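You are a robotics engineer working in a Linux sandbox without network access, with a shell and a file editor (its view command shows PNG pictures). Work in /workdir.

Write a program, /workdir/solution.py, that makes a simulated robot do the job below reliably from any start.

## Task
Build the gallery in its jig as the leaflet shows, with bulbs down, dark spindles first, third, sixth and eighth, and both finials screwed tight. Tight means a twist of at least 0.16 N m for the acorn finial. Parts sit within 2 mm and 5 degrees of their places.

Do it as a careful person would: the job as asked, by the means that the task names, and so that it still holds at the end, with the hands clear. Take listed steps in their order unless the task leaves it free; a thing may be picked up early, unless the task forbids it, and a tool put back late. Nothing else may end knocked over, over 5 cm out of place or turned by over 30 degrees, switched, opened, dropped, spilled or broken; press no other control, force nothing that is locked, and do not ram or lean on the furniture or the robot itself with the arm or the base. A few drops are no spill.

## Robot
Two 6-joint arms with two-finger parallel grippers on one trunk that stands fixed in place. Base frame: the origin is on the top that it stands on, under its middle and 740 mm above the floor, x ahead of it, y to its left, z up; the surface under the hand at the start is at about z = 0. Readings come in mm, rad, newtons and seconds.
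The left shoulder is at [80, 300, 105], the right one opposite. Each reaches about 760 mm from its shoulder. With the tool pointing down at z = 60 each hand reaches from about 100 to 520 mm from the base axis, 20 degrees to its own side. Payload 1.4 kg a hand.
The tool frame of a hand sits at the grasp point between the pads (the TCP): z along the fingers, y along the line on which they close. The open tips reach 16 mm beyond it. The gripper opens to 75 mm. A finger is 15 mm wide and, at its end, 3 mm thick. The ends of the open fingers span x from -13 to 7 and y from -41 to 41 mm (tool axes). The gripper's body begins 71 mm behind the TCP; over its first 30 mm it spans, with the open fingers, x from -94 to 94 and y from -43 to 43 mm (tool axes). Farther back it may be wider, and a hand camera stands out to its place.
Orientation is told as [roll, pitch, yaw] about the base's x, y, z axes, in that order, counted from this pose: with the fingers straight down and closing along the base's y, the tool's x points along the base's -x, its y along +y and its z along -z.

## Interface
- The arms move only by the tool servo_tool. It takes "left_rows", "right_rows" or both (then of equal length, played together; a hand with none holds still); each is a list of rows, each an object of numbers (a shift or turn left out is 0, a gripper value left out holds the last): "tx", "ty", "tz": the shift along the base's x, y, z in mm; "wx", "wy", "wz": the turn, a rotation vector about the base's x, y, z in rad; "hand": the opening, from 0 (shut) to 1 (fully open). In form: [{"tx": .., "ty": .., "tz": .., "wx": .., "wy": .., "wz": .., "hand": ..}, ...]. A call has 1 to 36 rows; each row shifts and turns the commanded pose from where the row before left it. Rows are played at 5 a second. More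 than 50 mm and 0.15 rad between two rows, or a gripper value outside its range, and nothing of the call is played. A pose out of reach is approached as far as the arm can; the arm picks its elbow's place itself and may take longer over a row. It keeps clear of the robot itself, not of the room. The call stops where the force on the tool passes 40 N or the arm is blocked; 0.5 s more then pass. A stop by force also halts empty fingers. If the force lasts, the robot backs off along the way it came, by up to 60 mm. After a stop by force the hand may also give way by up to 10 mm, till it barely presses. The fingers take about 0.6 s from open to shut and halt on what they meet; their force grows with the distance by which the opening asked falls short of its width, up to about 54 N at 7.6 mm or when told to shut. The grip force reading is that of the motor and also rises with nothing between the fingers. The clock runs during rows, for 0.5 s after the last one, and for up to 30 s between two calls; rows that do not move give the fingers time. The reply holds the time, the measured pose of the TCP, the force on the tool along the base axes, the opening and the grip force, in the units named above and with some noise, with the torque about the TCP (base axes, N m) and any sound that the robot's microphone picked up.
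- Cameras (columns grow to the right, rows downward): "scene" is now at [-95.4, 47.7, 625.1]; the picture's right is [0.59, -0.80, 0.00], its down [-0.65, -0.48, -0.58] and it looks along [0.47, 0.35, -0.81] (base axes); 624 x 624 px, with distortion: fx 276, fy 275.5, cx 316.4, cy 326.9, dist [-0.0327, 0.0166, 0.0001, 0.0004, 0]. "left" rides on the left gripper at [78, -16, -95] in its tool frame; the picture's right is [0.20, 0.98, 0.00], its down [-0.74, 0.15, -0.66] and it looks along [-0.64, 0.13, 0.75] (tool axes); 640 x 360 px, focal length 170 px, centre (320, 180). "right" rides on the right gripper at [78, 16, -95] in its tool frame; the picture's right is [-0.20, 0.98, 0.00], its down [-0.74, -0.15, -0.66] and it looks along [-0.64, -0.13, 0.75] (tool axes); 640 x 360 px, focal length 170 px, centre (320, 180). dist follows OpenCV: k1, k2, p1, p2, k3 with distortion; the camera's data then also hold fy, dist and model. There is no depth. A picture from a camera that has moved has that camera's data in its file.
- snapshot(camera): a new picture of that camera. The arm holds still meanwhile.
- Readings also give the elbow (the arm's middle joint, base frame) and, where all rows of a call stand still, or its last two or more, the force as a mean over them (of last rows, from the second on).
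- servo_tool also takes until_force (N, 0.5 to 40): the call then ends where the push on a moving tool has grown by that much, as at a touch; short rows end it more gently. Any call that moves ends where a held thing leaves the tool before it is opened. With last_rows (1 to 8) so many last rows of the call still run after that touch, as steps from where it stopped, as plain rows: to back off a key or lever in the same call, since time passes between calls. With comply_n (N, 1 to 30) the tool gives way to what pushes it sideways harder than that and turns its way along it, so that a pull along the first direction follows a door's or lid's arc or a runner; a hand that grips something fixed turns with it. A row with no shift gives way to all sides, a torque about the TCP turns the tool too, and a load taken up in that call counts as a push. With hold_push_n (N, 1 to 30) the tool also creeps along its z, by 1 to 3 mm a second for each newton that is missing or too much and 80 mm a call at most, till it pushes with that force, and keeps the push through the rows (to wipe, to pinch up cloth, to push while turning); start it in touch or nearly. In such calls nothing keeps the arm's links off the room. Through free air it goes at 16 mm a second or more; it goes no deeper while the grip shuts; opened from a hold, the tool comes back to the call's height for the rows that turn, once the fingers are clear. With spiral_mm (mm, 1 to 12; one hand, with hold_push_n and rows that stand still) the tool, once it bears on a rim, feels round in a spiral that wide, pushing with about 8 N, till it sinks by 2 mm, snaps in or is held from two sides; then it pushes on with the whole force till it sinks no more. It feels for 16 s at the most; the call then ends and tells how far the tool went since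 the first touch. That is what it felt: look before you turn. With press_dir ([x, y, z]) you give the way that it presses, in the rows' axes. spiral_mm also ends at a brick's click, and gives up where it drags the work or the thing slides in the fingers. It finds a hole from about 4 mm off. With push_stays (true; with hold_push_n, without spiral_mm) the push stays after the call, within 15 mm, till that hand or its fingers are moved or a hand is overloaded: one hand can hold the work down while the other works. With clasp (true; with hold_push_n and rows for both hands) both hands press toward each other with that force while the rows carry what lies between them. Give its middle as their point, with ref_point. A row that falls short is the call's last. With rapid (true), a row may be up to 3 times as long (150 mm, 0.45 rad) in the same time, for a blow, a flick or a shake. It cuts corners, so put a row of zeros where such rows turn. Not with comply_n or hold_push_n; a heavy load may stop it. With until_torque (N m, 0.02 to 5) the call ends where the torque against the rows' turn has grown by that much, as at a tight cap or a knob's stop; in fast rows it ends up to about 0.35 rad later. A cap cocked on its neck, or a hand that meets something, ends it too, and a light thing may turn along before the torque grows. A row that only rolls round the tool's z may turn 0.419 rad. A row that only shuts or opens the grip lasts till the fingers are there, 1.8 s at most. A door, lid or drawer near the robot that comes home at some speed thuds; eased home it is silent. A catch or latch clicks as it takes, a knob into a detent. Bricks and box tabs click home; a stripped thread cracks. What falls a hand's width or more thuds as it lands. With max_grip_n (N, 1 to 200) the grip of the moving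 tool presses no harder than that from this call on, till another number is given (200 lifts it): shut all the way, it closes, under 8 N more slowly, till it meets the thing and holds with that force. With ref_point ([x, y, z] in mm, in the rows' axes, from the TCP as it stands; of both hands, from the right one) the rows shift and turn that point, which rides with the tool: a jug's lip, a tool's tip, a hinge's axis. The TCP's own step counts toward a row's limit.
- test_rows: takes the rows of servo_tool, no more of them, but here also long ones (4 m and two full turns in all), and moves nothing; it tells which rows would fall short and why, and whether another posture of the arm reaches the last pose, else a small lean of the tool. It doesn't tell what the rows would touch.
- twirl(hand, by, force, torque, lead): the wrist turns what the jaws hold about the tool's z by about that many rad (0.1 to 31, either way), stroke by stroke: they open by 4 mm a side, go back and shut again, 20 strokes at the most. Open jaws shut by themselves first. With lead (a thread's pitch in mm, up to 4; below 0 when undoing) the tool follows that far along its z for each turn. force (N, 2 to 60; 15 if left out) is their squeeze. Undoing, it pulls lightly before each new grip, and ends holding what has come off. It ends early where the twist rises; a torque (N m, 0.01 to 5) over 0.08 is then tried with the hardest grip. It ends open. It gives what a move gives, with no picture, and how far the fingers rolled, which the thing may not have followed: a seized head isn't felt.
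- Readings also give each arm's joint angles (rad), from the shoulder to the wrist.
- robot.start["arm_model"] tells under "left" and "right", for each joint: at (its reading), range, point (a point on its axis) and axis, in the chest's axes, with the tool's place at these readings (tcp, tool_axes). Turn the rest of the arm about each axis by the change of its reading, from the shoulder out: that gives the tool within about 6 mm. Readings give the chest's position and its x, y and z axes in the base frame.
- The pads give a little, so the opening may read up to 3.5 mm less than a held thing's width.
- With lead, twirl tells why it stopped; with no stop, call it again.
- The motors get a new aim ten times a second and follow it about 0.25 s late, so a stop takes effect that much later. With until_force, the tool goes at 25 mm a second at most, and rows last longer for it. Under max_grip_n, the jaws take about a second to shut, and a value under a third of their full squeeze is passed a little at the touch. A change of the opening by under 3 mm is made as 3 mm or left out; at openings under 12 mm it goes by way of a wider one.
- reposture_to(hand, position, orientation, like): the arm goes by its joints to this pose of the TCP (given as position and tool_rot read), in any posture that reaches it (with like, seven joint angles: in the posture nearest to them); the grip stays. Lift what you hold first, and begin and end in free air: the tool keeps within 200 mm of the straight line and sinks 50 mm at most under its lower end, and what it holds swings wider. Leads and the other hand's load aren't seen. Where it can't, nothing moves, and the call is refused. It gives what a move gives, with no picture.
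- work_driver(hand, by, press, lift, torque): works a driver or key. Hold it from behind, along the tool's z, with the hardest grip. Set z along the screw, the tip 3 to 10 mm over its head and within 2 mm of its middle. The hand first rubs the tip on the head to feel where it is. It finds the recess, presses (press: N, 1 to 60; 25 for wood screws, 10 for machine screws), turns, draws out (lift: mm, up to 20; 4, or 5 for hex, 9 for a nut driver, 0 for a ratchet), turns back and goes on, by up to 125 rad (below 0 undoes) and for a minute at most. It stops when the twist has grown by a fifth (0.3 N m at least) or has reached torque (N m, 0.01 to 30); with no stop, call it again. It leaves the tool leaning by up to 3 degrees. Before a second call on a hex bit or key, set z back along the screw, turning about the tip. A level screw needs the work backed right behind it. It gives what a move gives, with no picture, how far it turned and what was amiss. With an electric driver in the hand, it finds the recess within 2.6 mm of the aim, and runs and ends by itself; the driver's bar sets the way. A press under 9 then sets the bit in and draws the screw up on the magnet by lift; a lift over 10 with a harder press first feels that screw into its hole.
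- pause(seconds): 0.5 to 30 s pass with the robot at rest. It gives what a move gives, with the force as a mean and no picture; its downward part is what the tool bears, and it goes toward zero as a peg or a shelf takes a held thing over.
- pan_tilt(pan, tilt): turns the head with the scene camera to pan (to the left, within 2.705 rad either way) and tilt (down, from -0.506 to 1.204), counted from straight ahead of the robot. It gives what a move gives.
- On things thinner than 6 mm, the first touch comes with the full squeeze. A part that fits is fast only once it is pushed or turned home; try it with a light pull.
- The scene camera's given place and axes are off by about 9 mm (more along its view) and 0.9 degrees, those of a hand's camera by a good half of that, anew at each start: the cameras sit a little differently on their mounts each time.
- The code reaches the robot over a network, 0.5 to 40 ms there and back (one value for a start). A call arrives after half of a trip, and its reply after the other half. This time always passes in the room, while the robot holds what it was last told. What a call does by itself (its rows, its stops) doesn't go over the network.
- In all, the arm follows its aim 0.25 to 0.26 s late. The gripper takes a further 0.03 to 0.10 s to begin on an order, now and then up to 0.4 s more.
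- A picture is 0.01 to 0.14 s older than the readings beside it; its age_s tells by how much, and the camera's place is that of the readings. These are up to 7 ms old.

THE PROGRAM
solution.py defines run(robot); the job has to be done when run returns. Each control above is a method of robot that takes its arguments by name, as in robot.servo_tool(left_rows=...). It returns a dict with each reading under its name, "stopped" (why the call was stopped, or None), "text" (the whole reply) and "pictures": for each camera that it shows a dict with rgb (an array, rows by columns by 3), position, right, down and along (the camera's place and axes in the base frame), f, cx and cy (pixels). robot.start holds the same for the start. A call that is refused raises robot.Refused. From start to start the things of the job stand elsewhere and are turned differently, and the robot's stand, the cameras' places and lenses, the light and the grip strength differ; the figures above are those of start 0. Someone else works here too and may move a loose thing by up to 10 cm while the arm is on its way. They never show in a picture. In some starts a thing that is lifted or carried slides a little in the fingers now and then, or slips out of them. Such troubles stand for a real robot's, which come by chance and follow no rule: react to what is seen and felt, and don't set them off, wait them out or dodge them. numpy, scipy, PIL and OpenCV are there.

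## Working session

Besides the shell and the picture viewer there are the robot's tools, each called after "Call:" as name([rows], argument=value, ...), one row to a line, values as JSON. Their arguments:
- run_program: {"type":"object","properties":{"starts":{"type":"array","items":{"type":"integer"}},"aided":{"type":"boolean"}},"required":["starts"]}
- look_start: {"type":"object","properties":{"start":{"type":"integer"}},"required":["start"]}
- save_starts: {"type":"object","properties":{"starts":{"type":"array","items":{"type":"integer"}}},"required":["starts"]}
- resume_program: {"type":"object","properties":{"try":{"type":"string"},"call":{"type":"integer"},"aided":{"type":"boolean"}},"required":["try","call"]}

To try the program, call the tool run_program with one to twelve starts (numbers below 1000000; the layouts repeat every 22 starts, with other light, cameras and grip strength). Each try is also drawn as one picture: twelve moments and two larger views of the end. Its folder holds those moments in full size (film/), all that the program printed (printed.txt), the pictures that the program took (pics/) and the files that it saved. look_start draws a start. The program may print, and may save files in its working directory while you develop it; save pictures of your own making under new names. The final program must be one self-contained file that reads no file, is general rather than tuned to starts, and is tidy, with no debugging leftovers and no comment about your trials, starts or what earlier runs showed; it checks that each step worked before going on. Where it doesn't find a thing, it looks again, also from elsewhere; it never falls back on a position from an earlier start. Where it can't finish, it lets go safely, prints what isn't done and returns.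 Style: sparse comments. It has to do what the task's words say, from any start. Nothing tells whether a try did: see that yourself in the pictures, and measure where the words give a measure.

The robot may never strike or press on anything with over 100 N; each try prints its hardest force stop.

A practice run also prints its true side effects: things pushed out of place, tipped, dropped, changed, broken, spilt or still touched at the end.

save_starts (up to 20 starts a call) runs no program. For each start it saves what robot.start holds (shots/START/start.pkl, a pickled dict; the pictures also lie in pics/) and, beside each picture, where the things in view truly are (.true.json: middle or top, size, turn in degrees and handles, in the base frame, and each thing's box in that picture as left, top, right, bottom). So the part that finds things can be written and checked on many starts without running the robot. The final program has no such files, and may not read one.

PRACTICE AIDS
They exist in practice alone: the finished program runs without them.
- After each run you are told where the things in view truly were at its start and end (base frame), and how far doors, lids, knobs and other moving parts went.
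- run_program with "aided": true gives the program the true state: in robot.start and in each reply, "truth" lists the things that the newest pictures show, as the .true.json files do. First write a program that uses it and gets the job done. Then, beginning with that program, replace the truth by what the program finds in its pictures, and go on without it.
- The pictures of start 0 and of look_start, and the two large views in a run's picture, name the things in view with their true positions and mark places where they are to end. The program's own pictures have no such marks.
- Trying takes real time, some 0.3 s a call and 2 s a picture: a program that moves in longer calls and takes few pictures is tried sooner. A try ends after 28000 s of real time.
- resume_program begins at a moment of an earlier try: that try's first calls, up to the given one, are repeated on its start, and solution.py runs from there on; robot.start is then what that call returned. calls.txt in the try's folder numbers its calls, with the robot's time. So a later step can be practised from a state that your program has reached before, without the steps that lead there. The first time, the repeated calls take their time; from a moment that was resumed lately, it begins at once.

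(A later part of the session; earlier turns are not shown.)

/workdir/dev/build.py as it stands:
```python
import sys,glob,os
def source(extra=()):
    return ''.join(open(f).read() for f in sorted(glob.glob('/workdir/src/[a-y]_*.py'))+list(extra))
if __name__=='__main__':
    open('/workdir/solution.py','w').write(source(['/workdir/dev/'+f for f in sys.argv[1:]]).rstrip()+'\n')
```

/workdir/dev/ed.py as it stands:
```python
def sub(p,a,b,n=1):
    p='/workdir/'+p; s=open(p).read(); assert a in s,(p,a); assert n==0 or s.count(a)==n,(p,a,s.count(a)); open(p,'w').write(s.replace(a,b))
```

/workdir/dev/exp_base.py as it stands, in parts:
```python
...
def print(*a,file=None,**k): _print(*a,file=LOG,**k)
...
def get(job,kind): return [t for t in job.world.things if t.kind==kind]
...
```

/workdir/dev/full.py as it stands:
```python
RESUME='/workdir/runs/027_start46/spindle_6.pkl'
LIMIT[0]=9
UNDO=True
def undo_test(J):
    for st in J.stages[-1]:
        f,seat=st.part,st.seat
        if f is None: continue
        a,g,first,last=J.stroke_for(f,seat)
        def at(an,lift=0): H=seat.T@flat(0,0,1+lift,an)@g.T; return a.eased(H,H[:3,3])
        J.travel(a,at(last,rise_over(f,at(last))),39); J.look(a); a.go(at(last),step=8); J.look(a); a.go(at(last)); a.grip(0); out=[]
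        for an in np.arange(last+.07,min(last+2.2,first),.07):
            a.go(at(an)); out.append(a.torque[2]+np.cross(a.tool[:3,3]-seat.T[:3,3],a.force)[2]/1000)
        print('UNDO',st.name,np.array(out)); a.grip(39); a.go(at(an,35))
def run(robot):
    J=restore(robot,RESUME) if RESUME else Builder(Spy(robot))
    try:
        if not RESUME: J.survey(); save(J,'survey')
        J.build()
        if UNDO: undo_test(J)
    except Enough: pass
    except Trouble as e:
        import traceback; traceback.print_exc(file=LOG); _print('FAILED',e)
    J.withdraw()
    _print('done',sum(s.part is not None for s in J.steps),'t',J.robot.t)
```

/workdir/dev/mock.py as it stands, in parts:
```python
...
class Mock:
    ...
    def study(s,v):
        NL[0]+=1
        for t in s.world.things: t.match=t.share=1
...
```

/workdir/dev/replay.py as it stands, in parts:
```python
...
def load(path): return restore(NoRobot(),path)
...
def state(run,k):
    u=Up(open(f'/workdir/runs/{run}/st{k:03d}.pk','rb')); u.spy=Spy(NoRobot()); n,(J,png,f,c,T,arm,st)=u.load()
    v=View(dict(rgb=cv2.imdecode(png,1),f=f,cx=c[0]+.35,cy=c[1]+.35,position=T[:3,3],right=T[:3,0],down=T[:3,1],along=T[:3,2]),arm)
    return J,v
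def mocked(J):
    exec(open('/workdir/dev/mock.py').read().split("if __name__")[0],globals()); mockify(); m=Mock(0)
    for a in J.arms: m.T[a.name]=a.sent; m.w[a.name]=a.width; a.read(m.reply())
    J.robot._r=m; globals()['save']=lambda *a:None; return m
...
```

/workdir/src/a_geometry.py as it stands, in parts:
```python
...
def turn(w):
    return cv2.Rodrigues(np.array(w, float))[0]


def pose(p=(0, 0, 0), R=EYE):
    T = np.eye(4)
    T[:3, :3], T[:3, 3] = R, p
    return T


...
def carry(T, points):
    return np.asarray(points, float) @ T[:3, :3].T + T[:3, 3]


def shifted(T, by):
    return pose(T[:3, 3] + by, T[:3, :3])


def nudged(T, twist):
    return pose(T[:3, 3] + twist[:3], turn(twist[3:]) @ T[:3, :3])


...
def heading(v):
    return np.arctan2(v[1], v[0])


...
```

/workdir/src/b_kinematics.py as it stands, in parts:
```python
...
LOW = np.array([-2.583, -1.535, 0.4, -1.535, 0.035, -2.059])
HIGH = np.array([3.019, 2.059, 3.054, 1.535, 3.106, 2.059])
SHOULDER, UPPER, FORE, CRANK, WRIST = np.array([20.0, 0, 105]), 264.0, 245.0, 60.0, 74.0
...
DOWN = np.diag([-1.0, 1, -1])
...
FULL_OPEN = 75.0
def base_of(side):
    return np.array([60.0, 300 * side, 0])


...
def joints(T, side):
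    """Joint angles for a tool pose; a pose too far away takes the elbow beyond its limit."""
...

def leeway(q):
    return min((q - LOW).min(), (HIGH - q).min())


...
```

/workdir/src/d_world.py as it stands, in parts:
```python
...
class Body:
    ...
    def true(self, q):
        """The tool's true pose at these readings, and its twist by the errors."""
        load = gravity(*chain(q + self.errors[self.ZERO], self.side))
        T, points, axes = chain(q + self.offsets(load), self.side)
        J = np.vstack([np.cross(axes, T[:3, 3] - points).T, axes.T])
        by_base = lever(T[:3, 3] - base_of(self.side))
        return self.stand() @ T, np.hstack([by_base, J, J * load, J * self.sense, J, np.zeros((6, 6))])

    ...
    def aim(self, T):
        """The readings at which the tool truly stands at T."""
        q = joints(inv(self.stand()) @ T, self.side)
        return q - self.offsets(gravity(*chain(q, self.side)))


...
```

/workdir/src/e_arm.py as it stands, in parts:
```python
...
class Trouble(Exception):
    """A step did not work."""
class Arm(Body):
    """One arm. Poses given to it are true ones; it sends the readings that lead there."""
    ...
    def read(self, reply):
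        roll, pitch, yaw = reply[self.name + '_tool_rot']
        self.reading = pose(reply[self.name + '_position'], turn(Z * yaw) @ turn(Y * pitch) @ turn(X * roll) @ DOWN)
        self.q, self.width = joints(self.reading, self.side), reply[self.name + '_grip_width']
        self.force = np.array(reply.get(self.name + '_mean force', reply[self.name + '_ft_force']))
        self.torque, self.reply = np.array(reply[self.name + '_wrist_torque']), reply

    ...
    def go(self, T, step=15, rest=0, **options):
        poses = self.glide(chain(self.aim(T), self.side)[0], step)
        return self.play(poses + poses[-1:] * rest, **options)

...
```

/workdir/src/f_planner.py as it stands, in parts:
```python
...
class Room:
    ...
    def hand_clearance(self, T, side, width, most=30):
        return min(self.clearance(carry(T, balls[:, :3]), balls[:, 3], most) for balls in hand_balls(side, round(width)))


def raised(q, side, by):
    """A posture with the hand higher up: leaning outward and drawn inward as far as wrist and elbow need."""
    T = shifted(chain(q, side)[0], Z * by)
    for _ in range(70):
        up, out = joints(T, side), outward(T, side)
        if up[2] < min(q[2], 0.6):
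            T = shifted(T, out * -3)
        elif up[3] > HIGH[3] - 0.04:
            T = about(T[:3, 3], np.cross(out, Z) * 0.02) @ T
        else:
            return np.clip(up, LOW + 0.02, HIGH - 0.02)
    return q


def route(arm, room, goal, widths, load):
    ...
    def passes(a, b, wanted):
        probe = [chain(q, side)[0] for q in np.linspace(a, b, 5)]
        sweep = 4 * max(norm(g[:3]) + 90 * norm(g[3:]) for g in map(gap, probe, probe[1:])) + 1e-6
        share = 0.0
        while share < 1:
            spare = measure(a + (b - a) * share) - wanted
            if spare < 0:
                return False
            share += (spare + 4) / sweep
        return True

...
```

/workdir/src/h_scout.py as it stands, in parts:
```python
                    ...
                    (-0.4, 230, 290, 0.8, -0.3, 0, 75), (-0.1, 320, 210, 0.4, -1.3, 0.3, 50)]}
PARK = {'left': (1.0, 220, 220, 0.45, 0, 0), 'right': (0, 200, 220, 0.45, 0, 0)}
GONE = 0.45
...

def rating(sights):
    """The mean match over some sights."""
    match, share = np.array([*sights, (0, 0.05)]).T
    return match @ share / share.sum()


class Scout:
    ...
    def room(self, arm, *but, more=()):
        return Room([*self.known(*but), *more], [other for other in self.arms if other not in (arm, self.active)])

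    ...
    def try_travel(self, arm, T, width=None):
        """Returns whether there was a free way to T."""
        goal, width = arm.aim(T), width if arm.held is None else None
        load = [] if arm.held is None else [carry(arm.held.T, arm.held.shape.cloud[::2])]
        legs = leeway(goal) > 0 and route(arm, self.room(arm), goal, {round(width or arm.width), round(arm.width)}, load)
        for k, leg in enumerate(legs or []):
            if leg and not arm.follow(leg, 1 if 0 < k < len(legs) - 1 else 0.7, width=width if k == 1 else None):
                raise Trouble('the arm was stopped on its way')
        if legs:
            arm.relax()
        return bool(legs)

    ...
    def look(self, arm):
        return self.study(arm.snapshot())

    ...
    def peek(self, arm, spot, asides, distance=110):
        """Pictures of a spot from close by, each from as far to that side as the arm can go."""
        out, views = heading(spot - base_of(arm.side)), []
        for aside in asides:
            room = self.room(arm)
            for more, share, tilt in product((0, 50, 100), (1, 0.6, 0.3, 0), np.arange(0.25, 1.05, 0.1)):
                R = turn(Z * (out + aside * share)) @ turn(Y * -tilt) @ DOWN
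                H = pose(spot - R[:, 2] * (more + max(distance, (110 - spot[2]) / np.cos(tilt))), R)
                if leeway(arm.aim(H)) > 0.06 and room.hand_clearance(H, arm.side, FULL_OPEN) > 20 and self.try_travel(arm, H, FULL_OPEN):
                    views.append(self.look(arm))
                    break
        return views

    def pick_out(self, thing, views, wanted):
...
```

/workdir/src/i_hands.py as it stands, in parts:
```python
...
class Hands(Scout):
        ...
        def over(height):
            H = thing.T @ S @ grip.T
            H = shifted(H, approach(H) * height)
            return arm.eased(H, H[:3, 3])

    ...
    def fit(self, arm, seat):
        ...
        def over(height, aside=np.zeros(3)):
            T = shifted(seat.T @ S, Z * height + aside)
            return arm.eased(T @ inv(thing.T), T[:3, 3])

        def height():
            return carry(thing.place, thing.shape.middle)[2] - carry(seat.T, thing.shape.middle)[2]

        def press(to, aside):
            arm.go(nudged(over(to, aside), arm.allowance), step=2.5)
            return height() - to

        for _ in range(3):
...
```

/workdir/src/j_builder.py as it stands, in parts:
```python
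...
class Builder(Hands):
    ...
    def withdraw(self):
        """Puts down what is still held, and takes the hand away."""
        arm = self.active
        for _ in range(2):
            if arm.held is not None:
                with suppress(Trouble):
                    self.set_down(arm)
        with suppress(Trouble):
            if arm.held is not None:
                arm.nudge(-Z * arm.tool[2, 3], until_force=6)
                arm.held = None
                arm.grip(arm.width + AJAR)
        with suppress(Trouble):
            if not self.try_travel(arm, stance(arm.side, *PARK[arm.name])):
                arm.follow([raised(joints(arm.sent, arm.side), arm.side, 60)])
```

```bash
cd /workdir; grep -n "press\|LETGO\|PLAN" runs/027_start46/log.txt | head -90; cat dev/mock.py dev/replay.py
```

```text
26:PLAN foot rail [379. 298.  62.] lean 0 left tilt 10 cost 0.0 z [ 0.17  0.   -0.98] yz 0.00 direct 0.0s
32:    press [75] to z 51.3 miss [ 0.6  1.8  0.2 10.2 -0.3  5. ] F [ 1. -1.  0.] w 35.8
34:    press [82] to z 50.5 miss [0.7 0.6 0.5 6.8 1.9 0.7] F [ 2. -3.  1.] w 35.8
35:    press [83] to z 45.9 miss [0.2 0.4 2.3 4.7 2.1 0.3] F [ 0. -1.  2.] w 35.8
36:    press [84] to z 52.1 miss [ 1.8 -0.3 -2.5  4.8 -2.3  2.3] F [-1. -1. -3.] w 35.8
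37:    press [85] to z 44.5 miss [0.4 0.1 1.1 3.8 2.4 2.1] F [ 3. -1.  2.] w 35.8
38:    press [86] to z 42.0 miss [0.3 0.2 1.6 3.7 2.3 0.1] F [ 2. -2.  5.] w 35.8
39:    press [87] to z 46.1 miss [ 1.  -0.5 -1.   2.6 -2.1  0.2] F [-2.  2. -2.] w 35.8
41:LETGO foot rail left -0.9 [0.7  0.17 0.  ] match 0.94
43:PLAN spindle [ 267. -153.   51.] lean 1 left tilt 40 cost 0.7 z [ 0.32 -0.57 -0.76] yz -0.00 direct 0.1s
48:    press [109] to z 110.2 miss [2.6 0.6 1.4 0.5 0.1 7.4] F [-3.  2. -1.] w 12.5
49:    press [110] to z 105.1 miss [ 2.7  0.6  1.9  1.9 -0.5  8.8] F [-0. -1.  3.] w 12.5
50:    press [111] to z 101.7 miss [  4.2  -1.1   4.9  -6.4 -14.1   7.6] F [-1. -0.  8.] w 12.5
51:    press [112] to z 107.6 miss [  4.1  -1.    0.9  -4.7 -10.5   7.7] F [-4.  2. -2.] w 12.5
53:LETGO spindle left 0.9 [0.32 0.12 0.  ] match 0.91
55:PLAN spindle [ 267. -227.   51.] lean 0 left tilt 50 cost 1.0 z [ 0.19 -0.74 -0.64] yz -0.00 direct 0.0s
60:    press [136] to z 107.4 miss [  4.4  -1.4   4.5  -7.1 -13.9   5.2] F [1. 0. 3.] w 12.5
62:    press [144] to z 108.3 miss [ 3.6  0.4  3.4  0.8 -6.4  0. ] F [1. 1. 4.] w 12.5
64:    press [149] to z 108.9 miss [ 1.9 -0.   1.9  0.5  0.5  2.9] F [-2.  1.  1.] w 12.5
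66:    press [154] to z 106.1 miss [ 2.6  0.   3.6 -2.4 -5.9 12.8] F [0. 0. 3.] w 12.5
68:    press [158] to z 107.5 miss [ 2.6  0.1  1.6 -6.7 -1.2 11.5] F [ 2. -4.  0.] w 12.5
69:    press [159] to z 102.8 miss [ 2.5  0.8  3.1 -7.2 -3.7 12.3] F [ 0. -0.  2.] w 12.5
70:    press [160] to z 108.7 miss [ 3.6  0.1 -0.1 -6.2 -1.8 10.2] F [-3.  0. -3.] w 12.5
71:    press [161] to z 102.4 miss [ 3.2  0.5  3.3 -8.2 -6.4 10.6] F [ 1. -0.  2.] w 12.5
72:    press [162] to z 108.5 miss [ 3.1  1.2  0.1 -3.7 -1.5  9.3] F [-3.  2. -2.] w 12.5
73:    press [163] to z 102.3 miss [ 2.6  1.2  1.6 -0.8 -1.3 12.3] F [-1.  0.  2.] w 12.5
74:    press [164] to z 99.0 miss [  3.6   0.5   4.3  -4.9 -10.4  12.2] F [-1.  1.  6.] w 12.5
75:    press [165] to z 104.6 miss [ 3.9 -0.3  1.  -3.7 -7.7 10.1] F [-2.  2. -2.] w 12.5
77:LETGO spindle left 0.6 [0.28 0.76 0.  ] match 0.87
79:PLAN spindle [ 323. -152.   51.] lean 0 left tilt 30 cost 0.4 z [ 0.25 -0.44 -0.86] yz -0.00 direct 0.0s
84:    press [192] to z 110.4 miss [  3.4   1.1   1.5   5.9 -11.1  10.5] F [ 2. -0.  1.] w 12.5
85:    press [193] to z 104.9 miss [  3.5   1.3   2.6   5.8 -11.2  10.3] F [1. 0. 1.] w 12.5
86:    press [194] to z 101.9 miss [  3.3   1.3   5.    5.8 -11.2   8. ] F [ 1. -0.  8.] w 12.5
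87:    press [195] to z 107.3 miss [  3.4   0.9   0.7   5.1 -12.5   7.7] F [-3.  2. -4.] w 12.5
89:LETGO spindle left 0.4 [0.52 0.5  0.  ] match 0.94
91:PLAN spindle [ 322. -226.   52.] lean 0 left tilt 50 cost 1.0 z [ 0.38 -0.67 -0.64] yz -0.00 direct 0.0s
import sys,json,glob; sys.path.insert(0,'/workdir/dev')
def layout(st):
    T={}
    for k in (st%22,st%22+22):
      for f in glob.glob(f'/workdir/shots/{k}/pics/*.true.json'):
        J=json.load(open(f))
        for t in (J if isinstance(J,list) else J['things']):
            if 'yaw' in t: T[(t['name'],round(t['centre'][0]/30),round(t['centre'][1]/30))]=t
    return list(T.values())
class Mock:
    class Refused(Exception): pass
    def __init__(s,st):
        d=pickle.load(open(f'/workdir/shots/{st}/start.pkl','rb')); s.truth=layout(st); s.t=0; s.w={'left':75.,'right':75.}; s.T={}; s.stop=0; s.mz=0
        for h in s.w:
            r,p,y=d[h+'_tool_rot']; s.T[h]=pose(d[h+'_position'],turn(Z*y)@turn(Y*p)@turn(X*r)@DOWN)
        s.start=s.reply(); s.start['pictures']=d['pictures']
    def reply(s):
        from scipy.spatial.transform import Rotation as Ro
        r=dict(stopped=None,text='',time=s.t,truth=s.truth)
        for h in s.w:
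            r.update({h+'_position':s.T[h][:3,3].tolist(),h+'_tool_rot':Ro.from_matrix(s.T[h][:3,:3]@DOWN).as_euler('xyz').tolist(),h+'_grip_width':s.w[h],h+'_ft_force':[0,0,0],h+'_wrist_torque':[0,0,max(0,s.mz-6*2*np.pi)*.8],h+'_grasp_force':0})
        return r
    def servo_tool(s,left_rows=None,right_rows=None,**k):
        for h,rows in(('left',left_rows),('right',right_rows)):
            for r in rows or []:
                d=np.array([r.get(x,0) for x in('tx','ty','tz','wx','wy','wz')]); assert norm(d[:3])<=50 and (norm(d[3:])<=.15 or k.get('rapid')),d
                s.T[h]=nudged(s.T[h],d); s.t+=.2; q=joints(s.T[h],1 if h=='left' else -1)
                if leeway(q)<-.02: print('MOCK out of reach',h,q)
                if 'hand' in r: s.w[h]=r['hand']*75 if r['hand']>0 else s.stop
                if s.w[h]==s.stop: s.mz-=d[5]
        s.t+=.5; return s.reply()
def mockify():
    Arm.snapshot=lambda a: None
    def study(s,v):
        NL[0]+=1
        for t in s.world.things: t.match=t.share=1
    Scout.study=study; take=Hands.take; screw=Builder.screw; lose=Thing.lose
    def tk(s,arm,thing,grip,*a,**k): s.robot._r.stop=grip.width-1; return take(s,arm,thing,grip,*a,**k)
    def sc(s,*a): s.robot._r.mz=0; return screw(s,*a)
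    def ls(t): t.was=t.place; lose(t)
    def loc(s,t):
        T=t.was
        if t.kind=='finial' and lean(T)>1: T=flat(*t.last_seen[:2],level(s.known(),t.last_seen[None])[0],heading(T[:3,2]))@RESTS['finial'][2]
        s.world.put(t,T,doubt(1,1,.01,.01))
    Hands.take=tk; Builder.screw=sc; Thing.lose=ls; Scout.locate=loc
def mock_job(st,turn_by=0):
    m=Mock(st); J=Builder(Spy(m)); w=J.world; L,R=J.arms; L.ready=R.ready=True
    for a in J.arms: a.follow([raised(a.q,a.side,40)])
    R.follow([joints(stance(-1,*PARK['right']),-1)])
    seen=[]
    def add(kind,T,**k):
        if any(kind==a and norm(b-T[:3,3])<20 for a,b in seen): return
        seen.append((kind,T[:3,3])); t=next((o for o in w.owners if isinstance(o,Thing) and o.kind==kind and o.T is None),None) or J.new(kind); w.put(t,T,doubt(1,1,.01,.01),**k); return t
    for kind,T,n in from_truth(m.truth):
        if kind!='spindle': add(kind,T)
    pass
    for t in m.truth:
        if t['tilt']>3:
            kind='post' if 'post' in t['name'] else 'finial'; x,y,z=t['centre']; out=heading(np.array([x-60,y-300]))
            yaw=np.radians(LYING.get((st%22,round(x/100)),np.degrees(out)))+turn_by
            add(kind,flat(x,y,0,yaw)@RESTS[kind][1+(t['tilt']>100)] if t['tilt']>60 else flat(x,y,z,yaw)@spin(Y*np.radians(t['tilt']))@pose(-14*Z))
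        if 'leaflet' in t['name']: add('leaflet',flat(*t['centre'][:2],0,np.radians(t['yaw']))@pose(-29*Y))
    if st%22==2: add('finial',flat(536,428,9))
    if not get(J,'leaflet'): add('leaflet',flat(J.jig.T[0,3]+260,J.jig.T[1,3],0,-np.pi/2))
    sp=[t for t in m.truth if 'spindle' in t['name']]; P=np.array([t['centre'] for t in sp]); pass
    if not get(J,'stand'): add('stand',flat(P[:,0].min()+100,P[:,1].min(),0))
    for t in sp:
        o=add('spindle',flat(*t['centre'][:2],12),on=get(J,'stand')[0])
        if o: o.sunk=9; (J.dark if 'dark' in t['name'] else J.pale).append(o)
    return J
LYING={(0,4):-21,(1,3):90,(2,6):-25,(2,3):99,(7,4):-9,(7,3):86,(7,1):100}
if __name__=='__main__':
    import os; os.makedirs('/tmp/mock',exist_ok=True); os.chdir('/tmp/mock')
    exec(open('/workdir/solution.py').read()); mockify()
    def save(*a): pass
    def print(*a,**k):
        if not str(a[0]).startswith(('   ','LETGO')): _print(*a,flush=True)
    for st in sys.argv[1:]:
        print('=====',st); J=mock_job(int(st)); print([len(x) for x in (J.dark,J.pale,J.posts,J.finials)])
        try: J.build()
        except Exception as e:
            import traceback; _print(traceback.format_exc()[-600:])
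        print('time %.0f'%J.robot.t,'calls',J.robot.n,'looks',NL[0]); NL[0]=0
import sys,json,glob,os; sys.path.insert(0,'/workdir/dev'); os.makedirs('/tmp/rp',exist_ok=True)
import build; _cwd=os.getcwd(); os.chdir('/tmp/rp'); exec(build.source(['/workdir/dev/devlib.py','/workdir/dev/exp_base.py'])); os.chdir(_cwd)
print=_print
from PIL import Image
class NoRobot:
    start={}; Refused=Exception
def load(path): return restore(NoRobot(),path)
def picture(run,n,name='left'):
    p=f'/workdir/runs/{run}/pics/{n:03d}_{name}'; d=json.load(open(p+'.json')); d['rgb']=np.array(Image.open(p+'.png').convert('RGB')); return d
def state(run,k):
    u=Up(open(f'/workdir/runs/{run}/st{k:03d}.pk','rb')); u.spy=Spy(NoRobot()); n,(J,png,f,c,T,arm,st)=u.load()
    v=View(dict(rgb=cv2.imdecode(png,1),f=f,cx=c[0]+.35,cy=c[1]+.35,position=T[:3,3],right=T[:3,0],down=T[:3,1],along=T[:3,2]),arm)
    return J,v
def mocked(J):
    exec(open('/workdir/dev/mock.py').read().split("if __name__")[0],globals()); mockify(); m=Mock(0)
    for a in J.arms: m.T[a.name]=a.sent; m.w[a.name]=a.width; a.read(m.reply())
    J.robot._r=m; globals()['save']=lambda *a:None; return m
def explain():
    global route
    _r=route
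    def route(arm,room,goal,widths,load):
        r=_r(arm,room,goal,widths,load)
        if r is None:
            for nm,q in (('start',joints(arm.sent,arm.side)),('goal',goal)):
                for lift in (0,25,30,35,40):
                    q=raised(q,arm.side,lift) if lift else q; T=arm.true(q)[0]; _,p,ax=chain(q,arm.side)
                    print(nm,q,T[:3,3],np.array([room.hand_clearance(T,arm.side,max(widths),50),room.clearance(*arm_balls(p,ax,arm.side),50),elbow_room(T,p,arm.side),room.clearance(carry(T,load[0]),0,50) if load else 0]))
            raise SystemExit
        return r
```

```bash
cd /workdir; sed -n '886,896p' runs/027_start47/calls.txt | cut -c1-900; python - <<'E'
import pickle
d=pickle.load(open('shots/0/start.pkl','rb'))
m=d['arm_model']['left']
print(m.keys() if isinstance(m,dict) else type(m))
import pprint; pprint.pprint(m,width=200)
E
```

```text
886 1212.3 s snapshot
887 1214.2 s servo_tool
888 1216.5 s servo_tool
889 1217.7 s servo_tool
890 1217.7 s snapshot
891 1219.3 s servo_tool
892 1221.1 s servo_tool
893 1223.6 s servo_tool
dict_keys(['at', 'range', 'point', 'axis', 'slides', 'tcp', 'tool_axes'])
{'at': [0.00471, 0.43494, 0.0, 1.26571, 1.43588, 1.56591, 0.00855],
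 'axis': [[0.0, 0.0, -1.0], [0.0046, 1.0, 0.0], [0.0, 0.0, 0.0], [0.0046, 1.0, 0.0], [0.0046, 1.0, 0.0], [1.0, -0.0046, 0.005], [-0.0049, 0.0049, 1.0]],
 'point': [[60.0, 300.0, -40.9], [80.0, 299.9, 0.0], [80.0, 299.9, 0.0], [191.2, 299.4, 239.5], [441.9, 298.2, 267.2], [481.8, 298.0, 193.4], [442.5, 298.1, 157.9]],
 'range': [[-2.58309, 3.01942], [-1.53589, 2.05949], [0.0, 0.0], [0.03491, 3.05433], [-1.53589, 1.53589], [0.03491, 3.10669], [-2.05949, 2.05949]],
 'slides': [False, False, False, False, False, False, False],
 'tcp': [399.1, 297.2, 26.7],
 'tool_axes': [[-1.0, -0.004, -0.0049], [-0.0039, 1.0, -0.0049], [0.0049, -0.0049, -1.0]]}
```

```bash
cd /workdir; cat > /tmp/t1.py <<'E'
exec(open('/workdir/dev/replay.py').read())
J,v=state('027_start47',128)
J.study(v)
m=mocked(J)
a=J.active
_f=Arm.follow
def f(s,post,pace=1,**k):
    print('from',joints(s.sent,s.side),'to',post); return _f(s,post,pace,**k)
Arm.follow=f
J.peek(a,carry(J.foot.T,(0,0,50)),[0],150)
E
python /tmp/t1.py
```

```text
  look 1 [0] t0 [-0.1  0.   0.1 -1.4 -7.4  0.7] ji87 fo75 to77 po70 po73 fi78 fi94 st95 sp90 sp71 sp90 sp91 sp87 sp93 sp59 sp90 le93 bo100 
from [ 0.2  -0.86  2.    1.47  1.53 -0.03] to [array([ 0.2 , -0.87,  1.91,  1.49,  1.53, -0.03])]
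from [ 0.2  -0.87  1.91  1.49  1.53 -0.03] to [array([-0.12, -1.  ,  1.87,  1.48,  1.58,  0.04])]
from [-0.12 -1.    1.87  1.48  1.58  0.04] to [array([-0.12, -0.98,  1.97,  1.49,  1.58,  0.04]), array([-0.12, -1.01,  2.08,  1.45,  1.58,  0.04])]
```

```bash
cd /workdir; cat dev/ed.py dev/build.py; cat > /tmp/e.py <<'E'
import sys; sys.path.insert(0,'/workdir/dev')
from ed import sub
sub('src/b_kinematics.py','''def leeway(q):
    return min((q - LOW).min(), (HIGH - q).min())
''','''def overhang(q):
    """How far the wrist lies ahead of the base's axis."""
    upper, fore, wrist = np.cumsum(q[1:4])
    return SHOULDER[0] + UPPER * np.sin(upper) + FORE * np.sin(fore) - CRANK * np.cos(fore) + WRIST * np.sin(wrist)


def leeway(q):
    return min((q - LOW).min(), (HIGH - q).min(), (overhang(q) - 30) / 300)
''')
sub('src/f_planner.py','''            T = shifted(T, out * -3)
''','''            T = shifted(T, out * -3)
        elif overhang(up) < 45:
            T = shifted(T, out * 3)
''')
sub('src/h_scout.py',"'right': (0, 200, 220, 0.45, 0, 0)}","'right': (0, 240, 450, 1.3, 0, 0)}")
sub('src/h_scout.py','''        """Returns whether there was a free way to T."""''','''        """Returns whether the arm got to T."""''')
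sub('src/h_scout.py','''                raise Trouble('the arm was stopped on its way')
''','''                return False
''')
sub('src/i_hands.py','''            arm.go(nudged(over(to, aside), arm.allowance), step=2.5)
            return height() - to
''','''            for more in (0, 3, 6):
                arm.go(nudged(over(to - more, aside), arm.allowance), step=2.5)
                if height() < max(to + 1.4, 1) or arm.force[2] > 6.5:
                    break
            return height() - to
''')
E
python /tmp/e.py; python - <<'E'
import json,glob,collections
c=collections.Counter()
for f in glob.glob('/workdir/shots/*/pics/*.true.json'):
    J=json.load(open(f))
    for t in (J if isinstance(J,list) else J['things']):
        c[(t['name'],round(t.get('tilt',-1)/30)*30)]+=1
for k,v in sorted(c.items()): print(k,v)
E
```

```text
def sub(p,a,b,n=1):
    p='/workdir/'+p; s=open(p).read(); assert a in s,(p,a); assert n==0 or s.count(a)==n,(p,a,s.count(a)); open(p,'w').write(s.replace(a,b))
import sys,glob,os
def source(extra=()):
    return ''.join(open(f).read() for f in sorted(glob.glob('/workdir/src/[a-y]_*.py'))+list(extra))
if __name__=='__main__':
    open('/workdir/solution.py','w').write(source(['/workdir/dev/'+f for f in sys.argv[1:]]).rstrip()+'\n')
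('acorn finial', 0) 195
('acorn finial', 30) 6
('acorn finial', 90) 15
('acorn finial', 120) 18
('dark spindle', 0) 480
('end post', 0) 207
('end post', 90) 33
('gallery foot rail', 0) 120
('gallery jig', 0) 120
('gallery leaflet', 0) 102
('gallery top rail', 0) 120
('left gallery parts board', 0) 6
('pale spindle', 0) 480
('right gallery parts board', 0) 18
```

```bash
cd /workdir; cat > /tmp/e.py <<'E'
import sys; sys.path.insert(0,'/workdir/dev')
from ed import sub
sub('src/h_scout.py','''        """Returns whether the arm got to T."""''','''        """Returns whether there was a free way to T."""''')
sub('src/h_scout.py','''width=width if k == 1 else None):
                return False
''','''width=width if k == 1 else None):
                raise Trouble('the arm was stopped on its way')
''')
sub('src/h_scout.py','''            room = self.room(arm)
            for more, share, tilt in product((0, 50, 100), (1, 0.6, 0.3, 0), np.arange(0.25, 1.05, 0.1)):
                R = turn(Z * (out + aside * share)) @ turn(Y * -tilt) @ DOWN
                H = pose(spot - R[:, 2] * (more + max(distance, (110 - spot[2]) / np.cos(tilt))), R)
                if leeway(arm.aim(H)) > 0.06 and room.hand_clearance(H, arm.side, FULL_OPEN) > 20 and self.try_travel(arm, H, FULL_OPEN):
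                    views.append(self.look(arm))
                    break
        return views
''','''            with suppress(Trouble):
                if any(self.try_travel(arm, H, FULL_OPEN) for H in outlooks(arm, self.room(arm), spot, aside, distance)):
                    views.append(self.look(arm))
        return views
''')
sub('src/h_scout.py','''        out, views = heading(spot - base_of(arm.side)), []
''','''        views = []
''')
sub('src/h_scout.py','''def rating(sights):''','''def outlooks(arm, room, spot, aside, distance):
    """Free poses of a hand that points at a spot, the best first."""
    for more, share, tilt in product((0, 50, 100), (1, 0.6, 0.3, 0), np.arange(0.25, 1.05, 0.1)):
        R = turn(Z * (heading(spot - base_of(arm.side)) + aside * share)) @ turn(Y * -tilt) @ DOWN
        H = pose(spot - R[:, 2] * (more + max(distance, (110 - spot[2]) / np.cos(tilt))), R)
        if leeway(arm.aim(H)) > 0.06 and room.hand_clearance(H, arm.side, FULL_OPEN) > 20:
            yield H


def rating(sights):''')
E
python /tmp/e.py; sed -i "s#^RESUME=.*#RESUME=None#; s#^LIMIT\[0\]=.*#LIMIT[0]=99#" dev/full.py; python dev/build.py devlib.py exp_base.py full.py; (time python dev/mock.py 2 12 17 3 2>&1 | grep -v "^PLAN\|^VERIFY\|^INSPECT" ) 2>&1 | tail -40
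```

```text
===== 2
[4, 4, 2, 2]
STROKE left tilt 40 span 1.95
STROKE left tilt 0 span 4.05
time 839 calls 616 looks 115
===== 12
[4, 4, 2, 2]
STROKE left tilt 30 span 2.25
STROKE left tilt 0 span 4.35
time 784 calls 576 looks 107
===== 17
[4, 4, 2, 2]
STROKE left tilt 40 span 1.95
STROKE left tilt 0 span 4.05
time 805 calls 597 looks 111
===== 3
[4, 4, 2, 2]
STROKE left tilt 0 span 4.05
STROKE left tilt 0 span 3.60
time 789 calls 564 looks 102

real	0m30.709s
user	0m30.622s
sys	0m0.038s
```

Call:
run_program(starts=[46,51])

```text
start 46: the program ran to its end; ended at 1353 s after 981 calls; force stops 0; side effects: none; picture: runs/029_start46/film.png
truly, at the start (base frame, mm): gallery jig middle [389.0, 101.0, 18.0], turned 169.0 degrees; gallery foot rail middle [385.0, 300.0, 62.0], turned 0.0 degrees; gallery top rail middle [385.0, 375.0, 17.0], turned 0.0 degrees; end post middle [176.0, 456.0, 30.0], turned -148.0 degrees; end post middle [310.0, 575.0, 11.0], turned -171.0 degrees; dark spindle middle [276.0, -150.0, 51.0], turned -90.0 degrees; dark spindle middle [331.0, -150.0, 51.0], turned -90.0 degrees; dark spindle middle [386.0, -151.0, 51.0], turned -90.0 degrees; dark spindle middle [441.0, -151.0, 51.0], turned -90.0 degrees; pale spindle middle [275.0, -225.0, 51.0], turned -90.0 degrees; pale spindle middle [330.0, -225.0, 51.0], turned -90.0 degrees; pale spindle middle [385.0, -226.0, 51.0], turned -90.0 degrees; pale spindle middle [440.0, -226.0, 51.0], turned -90.0 degrees; acorn finial middle [584.0, 519.0, 12.0], turned -111.0 degrees; right gallery parts board middle [375.0, -226.0, 11.0], turned -90.0 degrees; left gallery parts board middle [385.0, 395.0, 5.0], turned -90.0 degrees
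truly, at the end (base frame, mm): gallery jig middle [389.0, 101.0, 18.0], turned 169.0 degrees; gallery foot rail middle [389.0, 101.0, 79.0], turned -11.0 degrees; gallery top rail middle [389.0, 101.0, 114.0], turned -11.0 degrees; end post middle [513.0, 77.0, 76.0], turned 132.0 degrees; end post middle [264.0, 126.0, 76.0], turned -19.0 degrees; dark spindle middle [485.0, 82.0, 76.0], turned -47.0 degrees; dark spindle middle [430.0, 93.0, 76.0], turned -53.0 degrees; dark spindle middle [348.0, 109.0, 76.0], turned -72.0 degrees; dark spindle middle [293.0, 120.0, 76.0], turned -148.0 degrees; pale spindle middle [458.0, 87.0, 76.0], turned -40.0 degrees; pale spindle middle [403.0, 98.0, 76.0], turned -84.0 degrees; pale spindle middle [375.0, 104.0, 76.0], turned -69.0 degrees; pale spindle middle [320.0, 115.0, 76.0], turned -76.0 degrees; acorn finial middle [264.0, 126.0, 138.0], turned 156.0 degrees; acorn finial middle [514.0, 76.0, 138.0], turned -87.0 degrees; left gallery parts board middle [385.0, 395.0, 5.0], turned -90.0 degrees
done 14 t 1353.2

start 51: the program ran to its end; ended at 1384 s after 915 calls; force stops 0; side effects: none; picture: runs/029_start51/film.png
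truly, at the start (base frame, mm): gallery jig middle [235.0, 330.0, 18.0], turned -90.0 degrees; gallery foot rail middle [235.0, 550.0, 62.0], turned 0.0 degrees; gallery top rail middle [235.0, 625.0, 17.0], turned 0.0 degrees; end post middle [102.0, 831.0, 11.0], turned -171.0 degrees; end post middle [254.0, 781.0, 39.0], turned -116.0 degrees; dark spindle middle [135.0, 90.0, 51.0], turned -90.0 degrees; dark spindle middle [190.0, 90.0, 51.0], turned -90.0 degrees; dark spindle middle [245.0, 90.0, 51.0], turned -90.0 degrees; dark spindle middle [300.0, 90.0, 51.0], turned -90.0 degrees; pale spindle middle [135.0, 15.0, 51.0], turned -90.0 degrees; pale spindle middle [190.0, 15.0, 51.0], turned -90.0 degrees; pale spindle middle [245.0, 15.0, 51.0], turned -90.0 degrees; pale spindle middle [300.0, 15.0, 51.0], turned -90.0 degrees; acorn finial middle [327.0, 821.0, 13.0], turned 134.0 degrees; acorn finial middle [431.0, 727.0, 12.0], turned -95.0 degrees; gallery leaflet middle [515.0, 356.0, 133.0], turned -90.0 degrees
truly, at the end (base frame, mm): gallery jig middle [235.0, 330.0, 18.0], turned -90.0 degrees; gallery foot rail middle [235.0, 330.0, 79.0], turned 90.0 degrees; gallery top rail middle [235.0, 331.0, 114.0], turned 90.0 degrees; end post middle [235.0, 204.0, 76.0], turned -104.0 degrees; end post middle [235.0, 457.0, 76.0], turned -129.0 degrees; dark spindle middle [235.0, 429.0, 76.0], turned 72.0 degrees; dark spindle middle [235.0, 372.0, 76.0], turned 60.0 degrees; dark spindle middle [235.0, 288.0, 76.0], turned -85.0 degrees; dark spindle middle [235.0, 232.0, 76.0], turned -62.0 degrees; pale spindle middle [235.0, 400.0, 76.0], turned 74.0 degrees; pale spindle middle [235.0, 345.0, 76.0], turned 56.0 degrees; pale spindle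 middle [235.0, 316.0, 76.0], turned -28.0 degrees; pale spindle middle [235.0, 260.0, 76.0], turned -21.0 degrees; acorn finial middle [235.0, 203.0, 138.0], turned 106.0 degrees; acorn finial middle [235.0, 457.0, 138.0], turned -146.0 degrees; left gallery parts board middle [235.0, 645.0, 5.0], turned -90.0 degrees
truly, parts that move: vice jaw slides from 0 (shut) to 80 (open) mm: -0 at the start, -0 to -0 on the way, -0 at the end
done 14 t 1384.0
```

```bash
cd /workdir; for r in 029_start46 029_start51; do echo == $r; grep -n "UNDO\|Trying\|INSPECT\|VERIFY\|STROKE\|LETGO\|PLAN\|slow\|no way\|stopped\|  \[[0-9]*\] " runs/$r/log.txt | grep -v "look\|press\|screw \[" | cut -c1-330; done
```

```text
== 029_start46
26:PLAN foot rail [379. 298.  62.] lean 0 left tilt 10 cost 0.0 z [ 0.17  0.   -0.98] yz 0.00 direct 0.0s
45:LETGO foot rail left -0.2 [0.93 0.25 0.  ] match 0.95
47:PLAN spindle [ 267. -153.   51.] lean 1 left tilt 40 cost 0.7 z [ 0.32 -0.57 -0.76] yz -0.00 direct 0.1s
62:LETGO spindle left 0.1 [0.35 0.59 0.  ] match 0.96
64:PLAN spindle [ 267. -227.   51.] lean 0 left tilt 40 cost 0.7 z [ 0.16 -0.63 -0.76] yz 0.00 direct 0.0s
80:LETGO spindle left 0.8 [0.19 0.78 0.  ] match 0.83
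82:PLAN spindle [ 323. -152.   51.] lean 0 left tilt 30 cost 0.4 z [ 0.25 -0.44 -0.86] yz 0.00 direct 0.0s
92:LETGO spindle left 0.2 [0.25 0.73 0.  ] match 0.92
94:PLAN spindle [ 322. -227.   52.] lean 0 left tilt 40 cost 0.7 z [ 0.31 -0.56 -0.76] yz -0.00 direct 0.0s
115:LETGO spindle left 0.5 [0.08 0.78 0.  ] match 0.95
117:PLAN spindle [ 377. -228.   51.] lean 0 left tilt 50 cost 1.0 z [ 0.38 -0.67 -0.64] yz -0.00 direct 0.0s
132:LETGO spindle left 0.8 [0.09 0.73 0.01] match 0.90
134:PLAN spindle [ 378. -153.   51.] lean 0 left tilt 40 cost 0.7 z [ 0.32 -0.56 -0.76] yz -0.00 direct 0.0s
144:LETGO spindle left 0.8 [0.33 0.61 0.  ] match 0.88
146:PLAN spindle [ 432. -228.   52.] lean 0 left tilt 50 cost 1.0 z [ 0.38 -0.67 -0.64] yz 0.00 direct 0.0s
187:LETGO spindle left 5.7 [0.13 0.72 0.  ] match 0.95
189:PLAN spindle [ 433. -153.   51.] lean 0 left tilt 40 cost 0.7 z [ 0.45 -0.46 -0.76] yz -0.00 direct 0.0s
200:LETGO spindle left 0.7 [0.1  0.78 0.  ] match 0.94
202:PLAN post [172. 456.  30.] lean 0 left tilt 40 cost 0.7 z [ 0.08  0.64 -0.77] yz -0.00 direct 0.2s
238:LETGO post left -0.1 [0.71 0.88 0.01] match 0.77
240:PLAN post [307. 574.  12.] lean 90 left tilt -50 cost 1.4 z [-0.1   0.63 -0.77] yz -0.00 direct 0.2s
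266:LETGO post left 0.8 [ 0.33 -0.49  0.03] match 0.87
271:INSPECT fl 0.7 -0.2 | s1 0.3 0.6 | s2 0.0 0.7 | s3 0.6 0.5 | s4 0.2 0.6 | s5 0.2 0.7 | s6 0.3 0.5 | s7 0.4 0.5 | s8 0.4 0.5 | e1 0.4 0.4 | e2 1.2 0.6 | tl - | f1 - | f2 -
272:PLAN top rail [380. 374.  17.] lean 0 left tilt 20 cost 0.2 z [ 0.34 -0.   -0.94] yz -0.00 direct 0.0s
290:LETGO top rail left -0.5 [1.52 0.67 0.  ] match 0.97
292:PLAN finial [535. 427.  26.] lean 1 left tilt 30 cost 0.4 z [ 0.51  0.06 -0.86] yz 0.00 direct 0.1s
304:LETGO finial left 0.7 [0.16 1.74 0.  ] match 0.72
305:STROKE left tilt 40 span 1.95
403:PLAN finial [581. 516.  12.] lean 110 left tilt 130 cost 4.5 z [ 0.41  0.03 -0.91] yz 0.25 STOP [367. 332.  23.] [0. 1. 0.] 1.4s
411:LETGO finial left 0.3 lost match 0.66
421:PLAN finial [363. 355.  21.] lean 110 left tilt 70 cost 2.8 z [ 0.06 -0.63 -0.77] yz -0.00 direct 0.2s
431:LETGO finial left 0.5 [0.16 1.78 0.01] match 0.89
432:STROKE left tilt 0 span 4.05
487:VERIFY finial True 0.77
492:INSPECT fl 0.6 -0.2 | s1 0.3 0.7 | s2 0.1 0.7 | s3 0.4 0.6 | s4 0.2 0.6 | s5 0.2 0.7 | s6 0.2 0.6 | s7 0.3 0.6 | s8 0.2 0.7 | e1 0.3 0.7 | e2 0.6 1.0 | tl 0.4 0.6 | f1 0.6 1.5 | f2 0.1 1.0
493:STROKE left tilt 0 span 4.05
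496:UNDO finial 1 [-0.42 -0.33 -0.24 -0.19 -0.17 -0.12 -0.08 -0.08 -0.12 -0.08 -0.08 -0.07 -0.09 -0.1  -0.04 -0.07 -0.06 -0.07 -0.07 -0.09 -0.07 -0.05 -0.1  -0.1  -0.1  -0.1  -0.05 -0.09 -0.05 -0.11 -0.06]
497:STROKE left tilt 40 span 1.95
500:UNDO finial 2 [-0.29 -0.33 -0.25 -0.26 -0.13 -0.14 -0.16 -0.15 -0.12 -0.13 -0.15 -0.14 -0.13 -0.06 -0.07 -0.05 -0.06 -0.07 -0.06 -0.1  -0.12 -0.1  -0.15 -0.1  -0.1  -0.07 -0.12]
== 029_start51
31:PLAN foot rail [213. 556.  62.] lean 0 left tilt 0 cost 0.0 z [ 0.  0. -1.] yz 0.00 direct 0.1s
43:LETGO foot rail left 0.3 [0.68 1.11 0.  ] match 0.95
45:PLAN spindle [120.  94.  51.] lean 0 left tilt 20 cost 0.2 z [ 0.17 -0.3  -0.94] yz -0.00 direct 0.1s
55:LETGO spindle left -0.8 [ 0.11 -0.37  0.  ] match 0.92
57:PLAN spindle [121.  20.  51.] lean 0 left tilt 10 cost 0.0 z [ 0.05 -0.17 -0.98] yz 0.00 direct 0.1s
70:LETGO spindle left -1.5 [ 0.59 -0.29  0.01] match 0.92
72:PLAN spindle [175.  95.  51.] lean 0 left tilt 10 cost 0.0 z [ 0.09 -0.15 -0.98] yz -0.00 direct 0.1s
82:LETGO spindle left -0.5 [ 0.31 -0.79  0.  ] match 0.91
84:PLAN spindle [176.  21.  51.] lean 0 left tilt 10 cost 0.0 z [ 0.09 -0.15 -0.98] yz -0.00 direct 0.2s
94:LETGO spindle left -0.7 [ 0.48 -0.48  0.01] match 0.89
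96:PLAN spindle [231.  21.  51.] lean 0 left tilt 10 cost 0.0 z [ 0.13 -0.13 -0.98] yz -0.00 direct 0.2s
107:LETGO spindle left -0.9 [0.08 0.31 0.01] match 0.93
109:PLAN spindle [229.  97.  51.] lean 2 left tilt 10 cost 0.0 z [ 0.15 -0.15 -0.98] yz -0.01 direct 0.2s
119:LETGO spindle left -0.7 [ 0.07 -0.12  0.  ] match 0.93
121:PLAN spindle [285.  22.  51.] lean 0 left tilt 10 cost 0.0 z [ 0.13 -0.13 -0.98] yz -0.00 direct 0.2s
131:LETGO spindle left -1.0 [ 0.04 -0.12  0.01] match 0.95
133:PLAN spindle [285.  97.  51.] lean 0 left tilt 20 cost 0.2 z [ 0.3  -0.17 -0.94] yz -0.00 direct 0.2s
143:LETGO spindle left -0.9 [ 0.07 -0.03  0.01] match 0.94
145:PLAN post [230. 787.  39.] lean 0 left tilt 30 cost 0.4 z [ 0.07  0.5  -0.86] yz -0.00 direct 0.1s
168:LETGO post left -0.7 [0.75 0.06 0.01] match 0.89
170:PLAN post [ 76. 836.  11.] lean 90 left tilt -50 cost 2.9 z [-0.11  0.64 -0.76] yz 0.00 direct 0.2s
218:VERIFY post True 0.79
219:LETGO post left 78.8 [0.42 0.4  0.01] match 0.79
222:INSPECT fl 0.4 0.5 | s1 0.4 -0.9 | s2 0.2 -0.5 | s3 0.1 -0.5 | s4 0.5 -0.5 | s5 0.3 -0.5 | s6 0.3 -0.5 | s7 0.4 -0.2 | s8 0.1 -0.2 | e1 0.4 0.4 | e2 1.0 0.3 | tl - | f1 - | f2 -
223:PLAN top rail [213. 631.  17.] lean 0 left tilt 0 cost 0.0 z [ 0. -0. -1.] yz -0.00 direct 0.0s
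236:LETGO top rail left 0.8 [0. 0. 0.] match 0.65
238:PLAN finial [409. 735.  12.] lean 109 left tilt -110 cost 3.0 z [ 0.07  0.24 -0.97] yz -0.25 STOP [226. -24.  23.] [-0.87 -0.5   0.  ] 2.0s
245:LETGO finial left 0.4 lost match 0.94
255:PLAN finial [208. -32.  21.] lean 108 left tilt 70 cost 2.8 z [ 0.5   0.36 -0.79] yz 0.01 direct 0.3s
268:LETGO finial left 0.1 [0.33 0.27 0.01] match 0.91
269:STROKE left tilt 0 span 4.20
350:PLAN finial [302. 829.  13.] lean 109 left tilt 140 cost 4.5 z [ 0.19  0.51 -0.84] yz -0.24 STOP [316. -42.  23.] [ 0.5  -0.87  0.  ] 1.0s
357:LETGO finial left 0.9 lost match 0.27
367:PLAN finial [342. -59.  21.] lean 109 right tilt 60 cost 2.4 z [-0.04  0.75 -0.66] yz -0.01 direct 0.2s
392:LETGO finial left -0.3 [0.2  1.8  0.01] match 0.81
393:STROKE left tilt 0 span 4.35
467:INSPECT fl 0.4 0.4 | s1 0.1 -0.3 | s2 0.2 -0.3 | s3 0.1 -0.5 | s4 0.4 -0.1 | s5 0.3 -0.3 | s6 0.2 -0.3 | s7 0.3 -0.0 | s8 0.1 -0.1 | e1 0.3 0.5 | e2 0.8 0.3 | tl 0.7 -0.2 | f1 0.5 0.9 | f2 0.3 0.7
468:STROKE left tilt 0 span 4.35
471:UNDO finial 1 [-0.39 -0.33 -0.32 -0.21 -0.27 -0.24 -0.16 -0.31 -0.26 -0.19 -0.13 -0.12 -0.07 -0.06 -0.1  -0.06 -0.05 -0.12 -0.09 -0.04 -0.09 -0.08 -0.05 -0.09 -0.09 -0.05 -0.07 -0.04 -0.09 -0.08 -0.1 ]
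472:STROKE left tilt 0 span 4.20
475:UNDO finial 2 [-0.31 -0.23 -0.2  -0.16 -0.14 -0.13 -0.09 -0.15 -0.08 -0.08 -0.1  -0.06 -0.06 -0.09 -0.1  -0.09 -0.05 -0.07 -0.07 -0.06 -0.07 -0.08 -0.05 -0.04 -0.07 -0.05 -0.03 -0.08 -0.03 -0.1  -0.08]
```

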